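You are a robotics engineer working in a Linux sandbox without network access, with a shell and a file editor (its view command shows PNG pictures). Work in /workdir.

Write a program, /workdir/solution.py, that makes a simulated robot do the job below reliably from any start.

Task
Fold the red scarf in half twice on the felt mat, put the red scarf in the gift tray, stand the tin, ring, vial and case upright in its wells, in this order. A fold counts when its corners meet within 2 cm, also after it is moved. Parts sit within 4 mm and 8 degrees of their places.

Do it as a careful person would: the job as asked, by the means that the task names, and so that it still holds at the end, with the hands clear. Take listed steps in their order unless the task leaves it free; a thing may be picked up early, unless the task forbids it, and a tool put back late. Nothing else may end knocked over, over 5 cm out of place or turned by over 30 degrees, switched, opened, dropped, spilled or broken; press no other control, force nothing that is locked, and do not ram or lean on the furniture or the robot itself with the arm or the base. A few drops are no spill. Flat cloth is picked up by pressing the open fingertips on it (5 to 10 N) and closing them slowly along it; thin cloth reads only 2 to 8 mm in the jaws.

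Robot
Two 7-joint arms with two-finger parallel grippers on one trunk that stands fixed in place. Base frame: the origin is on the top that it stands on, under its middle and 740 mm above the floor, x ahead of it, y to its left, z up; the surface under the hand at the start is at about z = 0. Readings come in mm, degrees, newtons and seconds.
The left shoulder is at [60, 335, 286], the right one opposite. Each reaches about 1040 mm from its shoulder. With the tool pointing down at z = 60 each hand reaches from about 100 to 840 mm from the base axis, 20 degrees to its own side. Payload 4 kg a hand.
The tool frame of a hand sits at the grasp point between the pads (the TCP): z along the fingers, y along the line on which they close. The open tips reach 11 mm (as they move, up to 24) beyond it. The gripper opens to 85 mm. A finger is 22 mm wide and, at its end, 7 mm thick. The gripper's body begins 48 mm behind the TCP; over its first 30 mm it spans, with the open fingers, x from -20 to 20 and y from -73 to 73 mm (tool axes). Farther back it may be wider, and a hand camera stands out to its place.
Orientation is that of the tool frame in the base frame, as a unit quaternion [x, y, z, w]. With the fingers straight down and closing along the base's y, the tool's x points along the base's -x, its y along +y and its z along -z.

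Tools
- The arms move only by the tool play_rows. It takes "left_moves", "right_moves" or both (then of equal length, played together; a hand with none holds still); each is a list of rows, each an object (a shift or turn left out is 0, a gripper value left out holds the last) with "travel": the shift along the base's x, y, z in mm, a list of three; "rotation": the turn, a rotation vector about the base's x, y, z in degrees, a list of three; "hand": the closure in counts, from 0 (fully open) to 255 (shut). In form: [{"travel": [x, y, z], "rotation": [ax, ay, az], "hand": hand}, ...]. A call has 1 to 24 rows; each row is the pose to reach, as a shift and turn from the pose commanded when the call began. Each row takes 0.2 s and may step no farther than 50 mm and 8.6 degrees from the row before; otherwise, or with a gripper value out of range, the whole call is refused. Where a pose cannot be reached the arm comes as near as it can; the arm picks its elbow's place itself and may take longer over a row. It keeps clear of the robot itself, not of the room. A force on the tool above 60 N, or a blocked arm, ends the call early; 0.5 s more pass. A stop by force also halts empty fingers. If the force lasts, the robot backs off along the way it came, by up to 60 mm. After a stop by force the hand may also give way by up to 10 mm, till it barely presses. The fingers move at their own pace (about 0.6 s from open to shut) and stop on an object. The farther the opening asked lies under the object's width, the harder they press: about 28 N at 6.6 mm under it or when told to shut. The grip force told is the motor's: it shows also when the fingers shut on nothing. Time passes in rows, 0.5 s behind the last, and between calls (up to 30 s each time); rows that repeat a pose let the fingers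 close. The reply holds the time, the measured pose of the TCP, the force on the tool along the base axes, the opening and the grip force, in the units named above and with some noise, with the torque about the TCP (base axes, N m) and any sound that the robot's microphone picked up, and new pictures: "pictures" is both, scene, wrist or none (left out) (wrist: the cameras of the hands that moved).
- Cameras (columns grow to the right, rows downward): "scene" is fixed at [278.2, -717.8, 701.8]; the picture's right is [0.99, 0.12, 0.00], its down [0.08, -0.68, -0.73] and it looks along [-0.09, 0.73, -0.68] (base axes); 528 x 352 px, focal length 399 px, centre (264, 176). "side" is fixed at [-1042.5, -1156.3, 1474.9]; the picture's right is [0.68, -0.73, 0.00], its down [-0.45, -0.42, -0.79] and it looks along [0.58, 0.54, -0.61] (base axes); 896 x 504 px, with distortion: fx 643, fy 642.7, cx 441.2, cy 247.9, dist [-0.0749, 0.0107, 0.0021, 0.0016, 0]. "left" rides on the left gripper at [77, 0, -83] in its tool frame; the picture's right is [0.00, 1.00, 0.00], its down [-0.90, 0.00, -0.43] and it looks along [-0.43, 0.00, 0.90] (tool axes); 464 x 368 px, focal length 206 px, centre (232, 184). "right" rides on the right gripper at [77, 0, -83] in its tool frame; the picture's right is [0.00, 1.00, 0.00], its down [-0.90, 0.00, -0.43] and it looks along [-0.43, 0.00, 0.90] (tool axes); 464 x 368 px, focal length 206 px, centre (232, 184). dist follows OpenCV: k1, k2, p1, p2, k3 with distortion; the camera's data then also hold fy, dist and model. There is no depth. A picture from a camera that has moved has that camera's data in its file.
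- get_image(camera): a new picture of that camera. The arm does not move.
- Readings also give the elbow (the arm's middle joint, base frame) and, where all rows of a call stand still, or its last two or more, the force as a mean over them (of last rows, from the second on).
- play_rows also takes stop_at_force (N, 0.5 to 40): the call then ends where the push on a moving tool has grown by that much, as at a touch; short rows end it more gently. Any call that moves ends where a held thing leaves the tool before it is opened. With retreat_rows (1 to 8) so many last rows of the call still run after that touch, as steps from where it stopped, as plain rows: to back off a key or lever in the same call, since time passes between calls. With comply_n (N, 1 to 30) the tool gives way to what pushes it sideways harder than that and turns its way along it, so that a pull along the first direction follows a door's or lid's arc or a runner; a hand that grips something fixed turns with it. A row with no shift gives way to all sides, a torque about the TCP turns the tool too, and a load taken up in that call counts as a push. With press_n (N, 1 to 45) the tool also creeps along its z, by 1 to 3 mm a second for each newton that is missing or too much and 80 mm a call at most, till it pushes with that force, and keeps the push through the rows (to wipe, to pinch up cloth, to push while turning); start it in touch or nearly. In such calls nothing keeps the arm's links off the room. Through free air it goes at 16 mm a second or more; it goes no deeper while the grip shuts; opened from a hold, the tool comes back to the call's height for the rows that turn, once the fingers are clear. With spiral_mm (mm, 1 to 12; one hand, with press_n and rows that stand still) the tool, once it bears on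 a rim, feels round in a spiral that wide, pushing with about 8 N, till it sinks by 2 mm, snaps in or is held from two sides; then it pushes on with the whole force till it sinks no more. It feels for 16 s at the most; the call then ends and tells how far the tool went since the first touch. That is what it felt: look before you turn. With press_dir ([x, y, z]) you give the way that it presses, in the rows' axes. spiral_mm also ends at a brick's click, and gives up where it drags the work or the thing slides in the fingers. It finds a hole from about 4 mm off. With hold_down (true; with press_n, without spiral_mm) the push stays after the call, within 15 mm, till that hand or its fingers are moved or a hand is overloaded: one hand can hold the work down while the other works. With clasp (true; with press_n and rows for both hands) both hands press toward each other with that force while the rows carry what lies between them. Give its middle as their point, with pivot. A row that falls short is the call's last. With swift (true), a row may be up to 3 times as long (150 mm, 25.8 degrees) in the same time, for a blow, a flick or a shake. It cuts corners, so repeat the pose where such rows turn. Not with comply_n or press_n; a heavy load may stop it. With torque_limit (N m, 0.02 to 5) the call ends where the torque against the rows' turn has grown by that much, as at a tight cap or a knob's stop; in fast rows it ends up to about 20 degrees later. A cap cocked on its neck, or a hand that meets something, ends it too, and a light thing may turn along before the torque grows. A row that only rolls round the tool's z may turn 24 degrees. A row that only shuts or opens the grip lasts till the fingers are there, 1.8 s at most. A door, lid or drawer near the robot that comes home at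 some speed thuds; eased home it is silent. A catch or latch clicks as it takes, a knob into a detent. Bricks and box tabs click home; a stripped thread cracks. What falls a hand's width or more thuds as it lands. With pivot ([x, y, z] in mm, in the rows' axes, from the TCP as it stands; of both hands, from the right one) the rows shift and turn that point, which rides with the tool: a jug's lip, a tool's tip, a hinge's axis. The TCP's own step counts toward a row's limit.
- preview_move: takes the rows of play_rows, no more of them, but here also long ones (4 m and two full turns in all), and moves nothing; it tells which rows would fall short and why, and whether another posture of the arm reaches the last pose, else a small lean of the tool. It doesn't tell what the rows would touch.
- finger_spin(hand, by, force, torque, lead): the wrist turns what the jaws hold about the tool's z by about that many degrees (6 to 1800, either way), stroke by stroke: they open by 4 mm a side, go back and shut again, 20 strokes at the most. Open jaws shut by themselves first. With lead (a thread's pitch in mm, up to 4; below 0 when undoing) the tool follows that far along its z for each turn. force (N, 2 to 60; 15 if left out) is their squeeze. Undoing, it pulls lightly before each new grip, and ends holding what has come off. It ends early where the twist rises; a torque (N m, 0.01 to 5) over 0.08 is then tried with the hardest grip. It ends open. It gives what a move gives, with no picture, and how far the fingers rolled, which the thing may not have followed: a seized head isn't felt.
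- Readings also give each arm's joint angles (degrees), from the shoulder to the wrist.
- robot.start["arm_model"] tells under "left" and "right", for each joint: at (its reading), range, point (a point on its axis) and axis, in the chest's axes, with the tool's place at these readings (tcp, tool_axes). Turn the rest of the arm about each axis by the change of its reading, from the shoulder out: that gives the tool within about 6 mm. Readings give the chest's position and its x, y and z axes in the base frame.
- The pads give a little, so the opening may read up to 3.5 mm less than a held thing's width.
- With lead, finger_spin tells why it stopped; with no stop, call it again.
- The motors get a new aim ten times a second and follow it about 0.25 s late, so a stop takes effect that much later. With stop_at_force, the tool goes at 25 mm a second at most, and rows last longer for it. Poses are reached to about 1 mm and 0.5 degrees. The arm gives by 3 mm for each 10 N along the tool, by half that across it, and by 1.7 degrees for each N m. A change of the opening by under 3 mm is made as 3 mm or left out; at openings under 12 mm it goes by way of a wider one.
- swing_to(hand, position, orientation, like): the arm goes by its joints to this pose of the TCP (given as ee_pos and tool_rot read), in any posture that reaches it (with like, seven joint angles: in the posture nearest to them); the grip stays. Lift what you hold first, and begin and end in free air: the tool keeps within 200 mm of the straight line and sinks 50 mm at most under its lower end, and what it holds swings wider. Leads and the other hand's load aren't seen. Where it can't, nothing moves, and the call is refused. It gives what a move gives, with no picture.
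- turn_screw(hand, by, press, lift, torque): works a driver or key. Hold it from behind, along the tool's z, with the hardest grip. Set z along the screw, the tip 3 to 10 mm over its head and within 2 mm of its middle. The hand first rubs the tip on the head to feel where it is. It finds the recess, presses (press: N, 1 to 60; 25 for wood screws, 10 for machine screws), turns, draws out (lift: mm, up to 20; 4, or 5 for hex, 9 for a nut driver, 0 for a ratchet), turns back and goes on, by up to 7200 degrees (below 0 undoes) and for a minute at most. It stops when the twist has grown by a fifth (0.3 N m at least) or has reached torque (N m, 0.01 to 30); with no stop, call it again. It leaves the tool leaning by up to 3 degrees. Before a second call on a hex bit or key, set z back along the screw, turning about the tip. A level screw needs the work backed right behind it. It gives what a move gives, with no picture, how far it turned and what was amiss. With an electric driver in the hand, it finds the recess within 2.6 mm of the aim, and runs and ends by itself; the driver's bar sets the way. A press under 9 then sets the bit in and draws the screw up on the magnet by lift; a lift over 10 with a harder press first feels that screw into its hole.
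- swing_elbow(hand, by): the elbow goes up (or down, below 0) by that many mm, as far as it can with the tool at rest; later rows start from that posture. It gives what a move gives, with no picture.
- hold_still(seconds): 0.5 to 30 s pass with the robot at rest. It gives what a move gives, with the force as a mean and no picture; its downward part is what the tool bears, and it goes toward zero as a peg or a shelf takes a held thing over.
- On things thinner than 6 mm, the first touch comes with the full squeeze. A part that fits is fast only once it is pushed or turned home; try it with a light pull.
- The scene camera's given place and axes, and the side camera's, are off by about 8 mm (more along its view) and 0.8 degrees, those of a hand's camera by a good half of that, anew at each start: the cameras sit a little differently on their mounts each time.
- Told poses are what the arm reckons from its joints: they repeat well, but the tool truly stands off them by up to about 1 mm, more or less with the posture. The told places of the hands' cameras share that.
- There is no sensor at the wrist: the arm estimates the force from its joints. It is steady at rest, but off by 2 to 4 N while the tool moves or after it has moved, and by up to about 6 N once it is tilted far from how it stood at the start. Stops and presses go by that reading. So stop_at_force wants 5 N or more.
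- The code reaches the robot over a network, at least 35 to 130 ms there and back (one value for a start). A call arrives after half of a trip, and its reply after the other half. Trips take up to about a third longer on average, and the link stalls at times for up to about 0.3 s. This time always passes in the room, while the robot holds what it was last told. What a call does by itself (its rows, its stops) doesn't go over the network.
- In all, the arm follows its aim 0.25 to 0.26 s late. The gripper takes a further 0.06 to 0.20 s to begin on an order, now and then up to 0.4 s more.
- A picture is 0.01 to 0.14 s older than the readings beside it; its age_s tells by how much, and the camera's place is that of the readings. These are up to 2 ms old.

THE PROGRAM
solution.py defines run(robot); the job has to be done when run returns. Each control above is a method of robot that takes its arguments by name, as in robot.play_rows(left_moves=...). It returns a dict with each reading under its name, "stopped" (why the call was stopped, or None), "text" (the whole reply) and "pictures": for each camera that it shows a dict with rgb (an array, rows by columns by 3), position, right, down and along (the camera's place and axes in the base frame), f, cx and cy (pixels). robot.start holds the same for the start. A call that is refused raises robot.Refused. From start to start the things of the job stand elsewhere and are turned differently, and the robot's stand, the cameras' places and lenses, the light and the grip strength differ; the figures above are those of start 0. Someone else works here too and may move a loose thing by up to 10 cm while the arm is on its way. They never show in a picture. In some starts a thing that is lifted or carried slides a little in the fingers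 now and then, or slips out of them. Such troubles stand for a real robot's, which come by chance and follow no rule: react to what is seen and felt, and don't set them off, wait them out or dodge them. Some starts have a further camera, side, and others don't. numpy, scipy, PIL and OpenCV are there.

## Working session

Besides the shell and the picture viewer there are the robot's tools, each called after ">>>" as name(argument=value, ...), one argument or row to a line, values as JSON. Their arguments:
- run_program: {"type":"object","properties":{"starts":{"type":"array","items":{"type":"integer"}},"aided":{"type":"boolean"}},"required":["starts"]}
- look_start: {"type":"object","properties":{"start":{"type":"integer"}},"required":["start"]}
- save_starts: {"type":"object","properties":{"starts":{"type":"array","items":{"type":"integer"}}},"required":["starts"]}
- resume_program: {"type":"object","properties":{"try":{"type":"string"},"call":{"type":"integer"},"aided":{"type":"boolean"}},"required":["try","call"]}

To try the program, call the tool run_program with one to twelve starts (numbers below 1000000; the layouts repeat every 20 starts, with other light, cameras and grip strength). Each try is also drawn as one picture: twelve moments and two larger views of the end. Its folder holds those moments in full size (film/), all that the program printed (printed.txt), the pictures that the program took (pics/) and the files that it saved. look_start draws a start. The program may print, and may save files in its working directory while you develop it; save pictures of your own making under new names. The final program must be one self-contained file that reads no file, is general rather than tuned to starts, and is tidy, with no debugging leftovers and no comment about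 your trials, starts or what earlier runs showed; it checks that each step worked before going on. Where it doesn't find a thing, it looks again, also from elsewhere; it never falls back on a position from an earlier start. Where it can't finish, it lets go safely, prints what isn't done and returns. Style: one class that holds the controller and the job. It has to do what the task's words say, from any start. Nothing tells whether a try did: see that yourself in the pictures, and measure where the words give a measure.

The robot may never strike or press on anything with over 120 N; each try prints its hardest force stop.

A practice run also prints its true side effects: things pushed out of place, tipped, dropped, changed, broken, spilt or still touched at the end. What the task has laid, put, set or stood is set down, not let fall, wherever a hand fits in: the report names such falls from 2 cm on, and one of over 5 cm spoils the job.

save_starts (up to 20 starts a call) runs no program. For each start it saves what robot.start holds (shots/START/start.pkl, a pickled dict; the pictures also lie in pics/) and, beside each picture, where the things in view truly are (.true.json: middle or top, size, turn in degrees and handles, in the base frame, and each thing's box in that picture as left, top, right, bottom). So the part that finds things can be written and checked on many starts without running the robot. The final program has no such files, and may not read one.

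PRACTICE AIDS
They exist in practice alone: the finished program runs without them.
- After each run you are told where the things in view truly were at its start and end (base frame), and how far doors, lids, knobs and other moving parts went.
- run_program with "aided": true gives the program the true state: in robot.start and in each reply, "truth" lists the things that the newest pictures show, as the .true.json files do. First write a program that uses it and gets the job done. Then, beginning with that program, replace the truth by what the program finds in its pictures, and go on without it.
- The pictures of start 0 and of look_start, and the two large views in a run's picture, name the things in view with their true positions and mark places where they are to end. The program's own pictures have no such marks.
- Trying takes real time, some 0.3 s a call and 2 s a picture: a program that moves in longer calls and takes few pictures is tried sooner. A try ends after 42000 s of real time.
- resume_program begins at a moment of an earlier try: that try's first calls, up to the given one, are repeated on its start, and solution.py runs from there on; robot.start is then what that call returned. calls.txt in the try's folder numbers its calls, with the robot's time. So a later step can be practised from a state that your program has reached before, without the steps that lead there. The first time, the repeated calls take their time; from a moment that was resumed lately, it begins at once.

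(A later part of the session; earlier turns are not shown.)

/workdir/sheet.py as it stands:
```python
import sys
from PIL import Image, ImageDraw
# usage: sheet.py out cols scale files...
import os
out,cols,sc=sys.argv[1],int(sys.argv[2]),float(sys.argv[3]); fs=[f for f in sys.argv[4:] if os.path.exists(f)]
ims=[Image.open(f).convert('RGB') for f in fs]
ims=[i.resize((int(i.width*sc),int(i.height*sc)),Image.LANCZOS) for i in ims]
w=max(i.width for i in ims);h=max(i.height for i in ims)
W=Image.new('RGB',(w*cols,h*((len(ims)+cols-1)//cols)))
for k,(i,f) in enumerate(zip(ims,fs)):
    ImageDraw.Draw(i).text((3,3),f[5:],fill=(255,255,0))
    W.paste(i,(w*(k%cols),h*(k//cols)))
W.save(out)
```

View /workdir/runs/232_start1057/film.png

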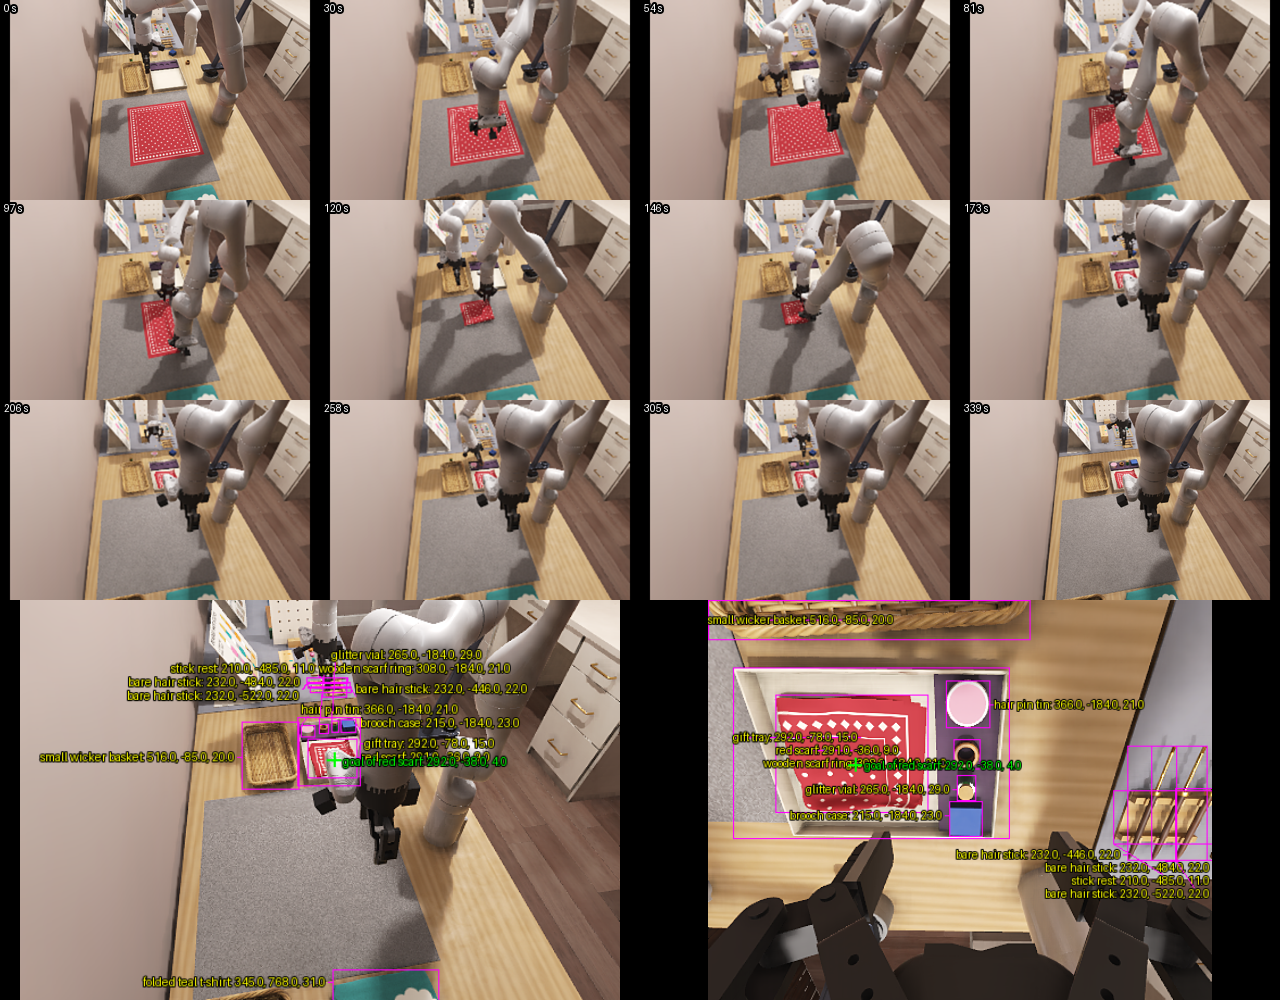

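```bash
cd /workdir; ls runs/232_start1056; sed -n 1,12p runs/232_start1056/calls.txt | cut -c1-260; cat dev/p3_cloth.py
```

```text
calls.txt
film
film.png
pics
printed.txt
solution.py
1 1.8 s play_rows
2 3.2 s play_rows
3 4.0 s play_rows
4 5.4 s play_rows
5 13.7 s swing_to
6 22.1 s swing_to
7 22.9 s play_rows
8 23.7 s play_rows
9 25.0 s play_rows
10 26.1 s play_rows
11 26.9 s play_rows
12 30.2 s play_rows
    # ------------------------------------------------------------------ finding the work

    def survey(self):
        """Finds the scarf and the tray, and learns from the scarf's hem how each camera sits on its hand."""
        self.grip(SIDES, 0, 0)
        self.strength = {side: self.now[side + "_grip_force"] for side in SIDES}
        for side in SIDES:
            self.rise(side, 330.0)
        self.grip(SIDES, 85.0)
        for side, sign in SIDES.items():
            if not self.swing(side, *self.leaning(side, [380.0, sign * 270.0, 400.0], 180.0)):
                raise RuntimeError(f"the {side} hand cannot get over the table")
        views = {side: [self.look(side)] for side in SIDES}
        square = self.flat_scarf(views["left"] + views["right"])
        for side, point in (("left", (420, 100)), ("left", (420, 480)), ("right", (420, -100)), ("right", (420, -480))):
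            if square is None:
                views[side] += filter(None, [self.view_from(side, point, 400.0, 180.0)])
                square = self.flat_scarf(views[side][-1:])
        if square is None:
            raise RuntimeError("the flat scarf is not in sight")
        self.scarf = {side: square for side in SIDES}
        self.park("right")
        for side in SIDES:
            self.study_scarf(side, views[side])
            self.park(side)
        self.find_tray(self.mounted(views["right"][0], self.mount["right"]))

    def study_scarf(self, side, views):
        sign = SIDES[side]
        for _ in range(3):
            middle, angle = self.scarf[side][:2], self.scarf[side][2]
            for offset, z, yaw, reach in (((0, 0), 340, 180, 590), ((0, 150), 200, 180 + 90 * sign, 620),
                                          ((110, 160), 140, 180, 660), ((-90, 120), 220, 180 - 90 * sign, 620)):
                point = self.within(side, middle + self.turned([offset[0], sign * offset[1]], angle), 220, reach)
                views = views + list(filter(None, [self.view_from(side, point, z, yaw + angle)]))
            mount, square, error = self.calibrate(views, self.scarf[side])
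            if error < 1.5 and len(views) > 2:
                self.mount[side], self.scarf[side] = mount, square
                return
            views, self.scarf[side] = [], square
        raise RuntimeError("the views of the scarf do not agree")

    def find_tray(self, view=None):
        """Finds the insert from above, then measures its wells from two sides."""
        rough = view and self.find_insert(view)
        for point in ((380, -200), (330, -450), (250, -650), (520, -400)):
            if rough is None:
                view = self.view_from("right", point, 380.0, 180.0)
                rough = view and self.find_insert(view)
        if rough is None:
            raise RuntimeError("the gift tray is not in sight")
        self.insert = rough

    # ------------------------------------------------------------------ handling cloth

    def press(self, rows, force):
        self.rows(rows, press_n=force, press_dir=[0, 0, -1])

    def shut(self, sides):
        """Shuts the jaws on cloth. Jaws that stall on the mat are eased off it until they bite."""
        self.grip(sides, 0)
        for _ in range(4):
            sides = [side for side in sides if self.now[side + "_grip_force"] < 0.7 * self.strength[side]]
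            if sides:
                self.rows({side: [{"travel": [0, 0, 2.0], "hand": 255}] * 4 for side in sides})

    def squeeze(self, sides, start, end, force, rows=1):
        """Changes the opening while the fingertips stay pressed on the mat."""
        self.press({side: [{"hand": self.counts(w), "travel": [0, 0, self.tip(w) - self.tip(start)]}
                           for w in np.linspace(start, end, rows + 1)[1:]] for side in sides}, force)

    def ridge(self, side, outward):
        """How deep the hem is notched between the fingers, as it is where the cloth has risen between them."""
        view = self.look(side)
        along, out = np.meshgrid(np.arange(-36.0, 37.0), np.arange(-5.0, 40.0, 0.5), indexing="ij")
        points = self.pos(side)[:2] + self.turned(np.dstack([out, along]), outward)
        tones = self.sample(view["tones"], self.project(view, np.dstack([points, np.full(out.shape, MAT)])))
        hem, along = np.where((tones[..., 1] > 0.55) & (tones[..., 2] > -0.3), out, -5.0).max(1), along[:, 0]
        beside = np.abs(along) > 20
        return (np.polyval(np.polyfit(along[beside], hem[beside], 1), along) - hem)[np.abs(along) < 8].max()

    def pinch(self, spots, angle):
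        """Presses the open fingertips on at each hand's spot by an edge and closes them on a ridge of cloth."""
        empty = list(spots)
        force = float(np.clip(1.45 * np.mean(list(self.strength.values())), 22, 42))    # more would slow the jaws
        for attempt in range(4):
            landing = MAT + 1.3 + self.tip(SPAN)
            turn = {side: self.tool(angle + 180 + 90 * SIDES[side] + BIAS + 2 * attempt) for side in empty}
            if not self.move({side: [(np.r_[spots[side], landing + above], turn[side]) for above in (20, 0)]
                              for side in empty}, grip=SPAN):
                raise RuntimeError("the fingers cannot get down to the scarf")
            self.press({side: [{}] * 4 for side in empty}, force)
            self.squeeze(empty, SPAN, 15.0, force)
            self.press({side: [{}] * 3 for side in empty}, 8.0)
            risen = [side for side in empty if self.ridge(side, angle + 90 * SIDES[side]) > 1.3 or attempt > 1]
            if risen:       # the fingers come off and land anew, square to the hem, which brings the halves in line
                self.rows({side: [{"travel": [0, 0, 5]}] * 2 for side in risen})
                self.rows({side: [{"rotation": [0, 0, -BIAS]}] for side in risen})
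                self.press({side: [{}] * 3 for side in risen}, 8.0)
                self.squeeze(risen, 15.0, 4.5, 8.0)
                self.shut(risen)
            empty = [side for side in empty if side not in risen or self.width(side) < 1.0]
            if not empty:
                return
            for side in empty:      # what has been pushed together is drawn smooth again
                self.squeeze([side], self.width(side), SPAN, 6.0, rows=4)
            self.move({side: [self.pos(side) + 20 * UP] for side in empty})
        raise RuntimeError("the fingers get no hold of the scarf")

    def carry_cloth(self, paths, step):
        """Moves hands that hold cloth. A stop for a lost load counts only if the jaws are empty too."""
        rows = self.spaced(paths, step)
        for skipped in range(4):
            arrived = self.follow(rows)
            if min(self.width(side) for side in paths) < 0.25:
                raise RuntimeError("the scarf slipped out of the fingers")
            if arrived:
                return
            side = next(iter(paths))
            passed = int(np.argmin([np.linalg.norm(row[side][0] - self.pos(side)) for row in rows]))
            passed = min(passed + skipped, len(rows) - 1)
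            rows = self.spaced({side: [row[side] for row in rows[passed:]] for side in paths}, 49.0)
        raise RuntimeError("the hands cannot carry the scarf on")

    def cloth_outline(self, view, z=MAT + 1):
        """The scarf's outline on the level z."""
        contours = cv2.findContours(self.cloth(view), cv2.RETR_EXTERNAL, cv2.CHAIN_APPROX_NONE)[0]
        if not contours or len(contours[0]) < 40:
            raise RuntimeError("the scarf is not where it was laid")
        return self.ground(view, contours[0][:, 0].astype(float), z)

    def cloth_print(self, view):
        """Points of the white print on the scarf's top layer."""
        inside = cv2.erode(self.cloth(view), np.ones((7, 7), np.uint8)) > 0
        pixels = np.argwhere(inside & (view["tones"][..., 1] < 0.58))[:, ::-1]
        if len(pixels) < 40:
            raise RuntimeError("the scarf is not where it was laid")
        return self.ground(view, pixels.astype(float), MAT + 1)

    @staticmethod
    def corner(outline, signs):
        """Where the outermost edges meet at the corner that points along these signs of x and y."""
        points = outline * signs
        tip = points[points.sum(1).argmax()]
        return points[np.linalg.norm(points - tip, axis=1) < 25].max(0) * signs

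    def fold_once(self):
        """Lifts the scarf by the middles of two opposite edges and lays it down halved. Both hands keep hold."""
        middle, angle = self.scarf["left"][:2], self.scarf["left"][2]
        spots = {side: self.scarf[side][:2] + self.turned([0, sign * PINCH], self.scarf[side][2])
                 for side, sign in SIDES.items()}
        for side, sign in SIDES.items():
            if not self.travel(side, np.r_[spots[side], 130.0], self.tool(angle + 180 + 90 * sign)):
                raise RuntimeError("the scarf's edge is out of reach")
        self.pinch(spots, angle)

        def both(waypoints):
            """Poses of the hands for places of the crease's middle; they lean back, about the crease."""
            paths = {side: [] for side in SIDES}
            for point, z, lean in waypoints:
                turn = Rot.from_rotvec(np.r_[self.heading(angle - 90), 0] * np.radians(lean))
                for side, sign in SIDES.items():
                    place = np.r_[point + self.turned([0, sign * HALF], angle), z - 20] + 20 * turn.apply(UP)
                    paths[side].append((place, turn * self.tool(angle + 180 + 90 * sign)))
            return paths

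        hang = middle + self.turned([612.0 - middle[0], np.clip(100.0 - middle[1], -25, 120)], angle)
        self.carry_cloth(both([(middle, 100, 0), (middle, 235, 5), (hang, 235, 28)]), 35.0)
        self.rows({side: [{}] * 5 for side in SIDES})
        back = -self.heading(angle)
        self.carry_cloth(both([(hang + back * run, z, lean) for run, z, lean in GLIDE]), 25.0)
        return hang + back * GLIDE[-1][0], angle

    def fold_again(self, crease, angle):
        """The left hand turns its end of the crease over onto the other one."""
        def at(x, y, z):
            return np.r_[crease + self.turned([x, y], angle), z]

        self.grip(["right"], 26.0)
        self.move({"right": [at(-5, -HALF, 110)]})
        half = self.turned(self.cloth_outline(self.view_over(at(150, -100, 240), angle)) - crease, -angle)
        if np.ptp(half[:, 0]) > 0.65 * SCARF:
            raise RuntimeError("the first fold has not come out")
        far, near = self.corner(half, (1, 1)), self.corner(half, (1, -1))
        shift = np.clip(self.flip_shift(far, near), -25, 25) + [SHORT, 0]
        self.travel("right", *self.leaning("right", at(110, -HALF - 300, 240), 180.0))
        path = []
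        for bearing, elevation, radius, roll in FLIP:
            out, up = radius * self.heading(elevation)
            point = at(*(out * self.heading(bearing) + shift * (90 - bearing) / 180), MAT + 0.5 + up)
            for share in np.linspace(1, 0.75, 6):       # as much of the roll as the wrist can bend for
                rot = (Rot.from_rotvec(np.r_[self.heading(bearing + angle), 0] * np.radians(share * roll))
                       * self.tool(180.0 + angle + bearing - LEAD * self.heading(bearing)[0]))
                joints = self.posture("left", point - 16 * rot.apply(UP), rot)
                if joints is not None and abs(joints[5]) < 112:
                    break
            path.append((point - 16 * rot.apply(UP), rot))
        self.carry_cloth({"left": path}, 25.0)
        for attempt in range(3):        # a pull on the crease takes up slack and draws the top corner back and outward
            border = self.cloth_print(self.view_over(at(160, -HALF - 60, 170), angle))
            ahead = (self.corner(self.turned(border - crease, -angle), (1, -1)) - near - PRINT) @ [0.6, 0.4]
            self.report_ahead(ahead)
            if attempt and ahead < 6:
                break
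            pull = np.clip(ahead, 5, 16) * self.heading(angle)
            self.carry_cloth({"left": [self.pos("left") - np.r_[pull, 0]]}, 4.0)
        self.rows({"left": [{"hand": self.counts(12), "travel": [*self.turned([-5, 0], angle), 0]}] * 2})
        self.move({"left": [self.pos("left") + 12 * UP]}, step=6.0)     # opening wide down here would push the cloth
        self.grip(["left"], 22.0)
        self.move({"left": [self.pos("left") + 60 * UP]}, step=20.0)

    def view_over(self, pos, angle):
        view = self.view_from("right", self.within("right", pos[:2], 250, 660), pos[2], 180.0 + angle)
        if view is None:
            raise RuntimeError("the right hand cannot get over the scarf to look at it")
        return view

    def flip_shift(self, far, near):
        """How far the arc's end is shifted so that the far corners come down on the near ones."""
        ahead, aside = near[0] - far[0] + 12, far[1] + near[1]
        return 0.8 * ahead, 0.8 * (aside - ahead)

    def crease_ends(self, crease, angle):
        """The two ends of the edge where the first crease lies doubled: by the open side, and by the second crease."""
        self.rise("left", 130.0)
        self.travel("left", *self.leaning("left", np.r_[crease + self.turned([30, 150], angle), 200.0], 90.0 + angle))
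        self.rise("right", 130.0)
        view = self.view_over(np.r_[crease + self.turned([50, -110], angle), 160.0], angle)
        x, y = self.turned(self.cloth_outline(view), -angle).T
        if max(np.ptp(x), np.ptp(y)) > 0.62 * SCARF:
            raise RuntimeError("the second fold has not come out")
        edge = y[x < x.min() + 55]
        return {side: self.turned([x[np.abs(y - place) < 20].min() + 3, place], angle)
                for side, place in (("right", edge.min() + 15), ("left", edge.max() - 32))}

    def gather(self, ends, angle, depth):
        """At each end, one fingertip pins the layers so far in from the edge and the other pushes the edge up to it."""
        def jaws(side, width, above=0.0):
            place = ends[side] + self.turned([depth, 0], angle) - self.heading(angle + ASKEW[side]) * width / 2
            return np.r_[place, MAT + 2.5 + above + lean[side] / 6] - self.tip(width) * turn(side).apply(UP)

        def turn(side):
            return scrape * self.tool(90.0 + angle + ASKEW[side], -SIDES[side] * lean[side])

        scrape = Rot.from_rotvec(np.r_[self.heading(angle - 90), 0] * np.radians(2))        # the outer finger is lower
        lean, span = dict(APART), depth + 14
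        while lean["left"] < 40 and self.strain("left", jaws("left", span), turn("left")) > 9:
            lean["left"] += 1
        aside = {side: np.r_[self.turned([0, 40 * SIDES[side]], angle), 0] for side in ends}
        if not (all(self.travel(side, jaws(side, span, 100) + aside[side], turn(side), grip=span) for side in ends)
                and self.move({side: [jaws(side, span, z) for z in (50, 20, 1)] for side in ends}, step=20.0)):
            raise RuntimeError("the hands cannot get at the scarf's crease")
        self.press({side: [{}] * 4 for side in ends}, 8.0)
        self.press({side: [{"hand": self.counts(w), "travel": (jaws(side, w) - jaws(side, span)).tolist()}
                           for w in np.linspace(span, 7, 8)[1:]] for side in ends}, 8.0)
        self.shut(list(ends))

    def fingertips(self, side):
        return self.pos(side) + self.tip(0) * self.ori(side).apply(UP)

    def take_edge(self, crease, angle):
        """Both hands raise the folded scarf by its creased edge. Gives the hold's middle, bearing and depth."""
        for depth in DEPTHS:
            ends = self.crease_ends(crease, angle)
            self.gather(ends, angle, depth)
            left, right = (self.fingertips(side)[:2] for side in SIDES)
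            middle, bearing = (left + right) / 2, self.bearing(left - right) % 360
            self.held = np.linalg.norm(left - right) + 2
            raised = middle + 16 * self.heading(angle)
            if (self.move(self.abreast([(raised, 60, bearing, 0)]), step=20.0)
                    and min(map(self.width, SIDES)) > 0.8 and self.left_behind(angle) < 0.04):
                return raised, bearing, depth
            self.move(self.abreast([(middle, 12, bearing, 0)]), step=20.0)
            self.release(angle)
        raise RuntimeError("the fingers do not get all layers of the scarf")

    def left_behind(self, angle):
        """The share of the mat behind the right hand's raised edge that is still covered with cloth."""
        view = self.look("right")
        places = self.fingertips("right")[:2] + self.turned(np.mgrid[-50:-14:2, -14:28:2].reshape(2, -1).T, angle)
        tones = self.sample(view["tones"], self.project(view, np.c_[places, np.full(len(places), MAT)]))
        return np.mean((tones[:, 1] > 0.65) & (tones[:, 2] > -0.25))

    def abreast(self, stations):
        """Paths of the hands that hold an edge, for stations of its middle, height, bearing and roll.

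        The hands lean apart, and farther where their reach asks.
        """
        paths = {side: [] for side in SIDES}
        for middle, z, bearing, roll in stations:
            along, across = np.r_[self.heading(bearing), 0], np.r_[self.heading(bearing - 90), 0]
            for side, most in (("left", 41), ("right", 33)):
                out = SIDES[side] * along
                tip = np.r_[middle, z] + out * self.held / 2
                tilts, rolls = np.radians(np.mgrid[APART[side]:most, -40:41].reshape(2, -1, 1))
                backs = np.sin(tilts) * out + np.cos(tilts) * (np.sin(rolls) * across + np.cos(rolls) * UP)
                wrists = tip + (WRIST + self.tip(0)) * backs
                reach = np.linalg.norm(wrists - self.shoulder[side], axis=1)
                room = np.min([np.linalg.norm((wrists - post)[:, :2], axis=1)
                               for post in (self.chest, *self.shoulder.values())], 0)
                cramp = np.max([NEAR - reach, reach - FAR, 200 - room, 0 * reach], 0)
                best = np.argmin(cramp + ((rolls - np.radians(roll)) ** 2 + tilts ** 2)[:, 0] * 30)
                rot = (Rot.from_rotvec(along * rolls[best]) * Rot.from_rotvec(-SIDES[side] * across * tilts[best])
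                       * self.tool(bearing))
                paths[side].append((tip - self.tip(0) * rot.apply(UP), rot))
        return paths

    def release(self, angle):
        """Lets go of the edge. The fingers that lie on the scarf stay where they are, and the outer ones open."""
        back = np.r_[-self.heading(angle), 0]
        self.rows({side: [{"hand": self.counts(w), "travel": (back * w / 2).tolist()} for w in (12, 22, 32)]
                   for side in SIDES})
        self.move({side: [self.pos(side) + 25 * UP, self.pos(side) + 70 * UP - 5 * back] for side in SIDES}, step=12.0)

    def stow_scarf(self, crease, angle):
        """Carries the scarf over, hanging by its creased edge, and draws it into the bay with the hems trailing."""
        middle, bearing, depth = self.take_edge(crease, angle)
        start = middle + 20 * self.heading(angle)
        self.carry_cloth(self.abreast([(start, 120, bearing, 0), (start, LAY[0][1], bearing, 0)]), 25.0)
        ahead, square = self.heading(self.insert[5]), 90.0 + self.insert[5]
        bay = self.insert[:2] + self.turned([0, BAY - 1], self.insert[5])
        way = bay + LAY[0][0] * ahead - start
        self.carry_cloth(self.abreast([(start + way * f, LAY[0][1], bearing + (square - bearing) * f, 0)
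                                       for f in np.linspace(0, 1, 9)[1:]]), 30.0)
        self.rows({side: [{}] * 4 for side in SIDES})
        self.carry_cloth(self.abreast([(bay + max(run, depth - 97) * ahead, z, square, roll)
                                       for run, z, roll in LAY[1:]]), 18.0)
        self.release(self.insert[5])
        self.rise("left", 150.0)
        self.park("left")
        outline = self.in_tray_frame(self.cloth_outline(self.view_over(np.r_[bay, 220.0], 0.0), 8.0))
        self.report_bay(*outline.T)
        if np.abs(outline - [0, BAY]).max() > 118:
            raise RuntimeError("the scarf does not lie inside the tray's bay")
        self.pat(self.insert[:2] + self.turned(self.corner(outline, (1, -1)) + [-24, 20], self.insert[5]))

    def pat(self, place):
        """Presses the scarf's open corner down, where the hems may have curled up."""
        _, rot = self.leaning("right", np.r_[place, MAT + self.tip(14)], 90.0 + self.insert[5])
        inward = self.turned([-1, 1], self.insert[5])
        path = [(np.r_[place + run * inward, z] - self.tip(14) * rot.apply(UP), rot)
                for run, z in ((10, 70), (10, 34), (0, 14), (0, 8))]
        if self.travel("right", *path[0], grip=14.0):
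            for _ in range(2):
                if self.move({"right": path[1:]}, step=12.0):
                    self.press({"right": [{}] * 12}, 6.0)
                self.move({"right": [self.pos("right") + 20 * UP]}, step=10.0)
        self.rise("right", 130.0)

    def report_bay(self, x, y):
        pass

    def report_ahead(self, x):
        pass
```

```bash
cd /workdir; for s in 1056 1057 1058 1059 1060 1061 1062 1063 1064 1065 1066 1067; do echo "$s pics $(ls runs/232_start$s/pics/*.png | wc -l) : $(ls runs/232_start$s/pics/*.png | xargs -n1 basename | sed 's/.png//; s/_right/R/; s/_left/L/; s/_scene/S/;s/_side/D/' | tr '\n' ' ')"; done; cat runs/232_start1056/pics/$(ls runs/232_start1056/pics | grep json | tail -1) | head -40
```

```text
1056 pics 66 : 000L 000R 000S 000D 010L 011R 014L 017L 019L 022L 026R 028R 031R 033R 044L 045R 060R 067R 071R 080R 090R 103R 115R 117R 120R 123R 125R 128R 130R 136R 142R 149R 152R 155R 157R 163R 167R 176R 178R 182R 184R 186R 188R 190R 193R 198R 201R 209R 211R 214R 217R 222R 226R 235R 237R 240R 242R 248R 256R 259R 262R 264R 269R 273R 282R 285R 
1057 pics 49 : 000L 000R 000S 000D 009L 010R 013L 016L 018L 021L 025R 027R 030R 032R 043L 044R 060R 067R 070R 080R 091R 103R 117R 119R 122R 125R 127R 132R 136R 144R 146R 149R 151R 157R 160R 168R 170R 174R 176R 181R 185R 192R 195R 198R 200R 205R 210R 217R 219R 
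1058 pics 49 : 000L 000R 000S 000D 008L 009R 012L 015L 017L 020L 024R 026R 029R 031R 042L 043R 059R 065R 069R 078R 088R 101R 113R 115R 118R 121R 123R 128R 132R 140R 142R 145R 147R 153R 156R 164R 166R 170R 172R 177R 180R 189R 192R 195R 197R 202R 207R 214R 216R 
1059 pics 50 : 000L 000R 000S 000D 008L 009R 013L 015L 018L 021L 025R 027R 030R 032R 043L 044R 060R 066R 070R 079R 089R 102R 114R 116R 119R 122R 124R 126R 132R 135R 143R 146R 149R 151R 157R 160R 168R 170R 173R 176R 181R 184R 193R 196R 199R 201R 206R 211R 220R 222R 
1060 pics 52 : 000L 000R 000S 000D 009L 010R 013L 016L 019L 021L 025R 028R 031R 033R 044L 045R 060R 067R 070R 080R 091R 104R 116R 118R 121R 124R 126R 131R 137R 145R 147R 150R 152R 158R 162R 170R 172R 175R 178R 180R 182R 184R 190R 193R 202R 204R 207R 209R 215R 219R 227R 229R 
1061 pics 62 : 000L 000R 000S 000D 010L 011R 014L 017L 020L 022L 027R 029R 032R 034R 045L 046R 061R 069R 072R 082R 091R 104R 117R 119R 122R 125R 127R 132R 137R 145R 147R 150R 152R 158R 165R 168R 171R 173R 175R 188R 190R 192R 198R 202R 210R 212R 215R 217R 219R 222R 224R 226R 231R 235R 242R 244R 248R 250R 255R 259R 268R 270R 
1062 pics 50 : 000L 000R 000S 000D 008L 009R 012L 015L 018L 020L 024R 027R 030R 032R 043L 044R 059R 066R 069R 079R 093R 106R 119R 121R 124R 127R 129R 134R 139R 146R 149R 152R 154R 160R 164R 172R 174R 177R 180R 182R 187R 190R 198R 200R 204R 206R 211R 215R 224R 226R 
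1063 pics 54 : 000L 000R 000S 000D 008L 009R 012L 015L 017L 020L 024R 026R 029R 031R 042L 043R 058R 066R 069R 079R 088R 101R 114R 117R 120R 122R 125R 130R 135R 143R 145R 148R 151R 153R 155R 157R 163R 167R 175R 177R 181R 183R 185R 190R 194R 202R 205R 208R 210R 212R 217R 222R 231R 233R 
1064 pics 49 : 000L 000R 000S 000D 008L 009R 013L 015L 018L 021L 025R 027R 030R 032R 043L 044R 059R 067R 070R 080R 089R 102R 115R 118R 121R 123R 125R 131R 135R 143R 145R 148R 150R 156R 161R 168R 171R 174R 176R 182R 185R 193R 195R 198R 200R 206R 210R 219R 221R 
1065 pics 69 : 000L 000R 000S 000D 010L 011R 014L 017L 019L 022L 026R 028R 031R 033R 036R 038R 041R 043R 054L 055R 070R 077R 081R 090R 100R 112R 125R 128R 131R 133R 135R 141R 144R 154R 156R 160R 162R 164R 166R 168R 174R 177R 185R 187R 190R 193R 198R 206R 208R 211R 213R 218R 222R 229R 232R 235R 237R 240R 242R 247R 255R 257R 260R 262R 265R 270R 274R 283R 285R 
1066 pics 52 : 000L 000R 000S 000D 008L 010R 013L 016L 019L 021L 025R 028R 030R 033R 043L 044R 060R 067R 071R 080R 090R 103R 115R 117R 120R 123R 125R 127R 133R 136R 144R 146R 150R 152R 158R 161R 169R 171R 174R 176R 182R 185R 193R 195R 198R 200R 204R 206R 211R 216R 223R 225R 
1067 pics 59 : 000L 000R 000S 000D 009L 010R 013L 016L 018L 021L 025R 027R 030R 032R 043L 044R 060R 067R 071R 080R 090R 102R 116R 118R 121R 124R 126R 134R 136R 139R 141R 144R 149R 157R 159R 162R 165R 170R 173R 181R 183R 187R 189R 194R 197R 205R 207R 211R 213R 218R 221R 229R 231R 234R 237R 242R 246R 254R 256R 
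{"position": [379.4, -237.8, 212.6], "right": [0.0163, -0.9999, 0.0021], "down": [-0.9038, -0.0138, 0.4276], "along": [-0.4275, -0.0089, -0.904], "f": 206.0, "cx": 232.0, "cy": 184.0, "age_s": 0.111}
```

```bash
cd /workdir; python3 sheet.py /tmp/a1056.png 7 0.45 $(ls runs/232_start1056/pics/*_right.png | tail -42); python3 sheet.py /tmp/a1061.png 7 0.45 $(ls runs/232_start1061/pics/*_right.png | tail -42); python3 sheet.py /tmp/a1065.png 7 0.45 $(ls runs/232_start1065/pics/*_right.png | tail -42);  python3 sheet.py /tmp/a1067.png 7 0.45 $(ls runs/232_start1067/pics/*_right.png | tail -42)
```

```text
(no output)
```

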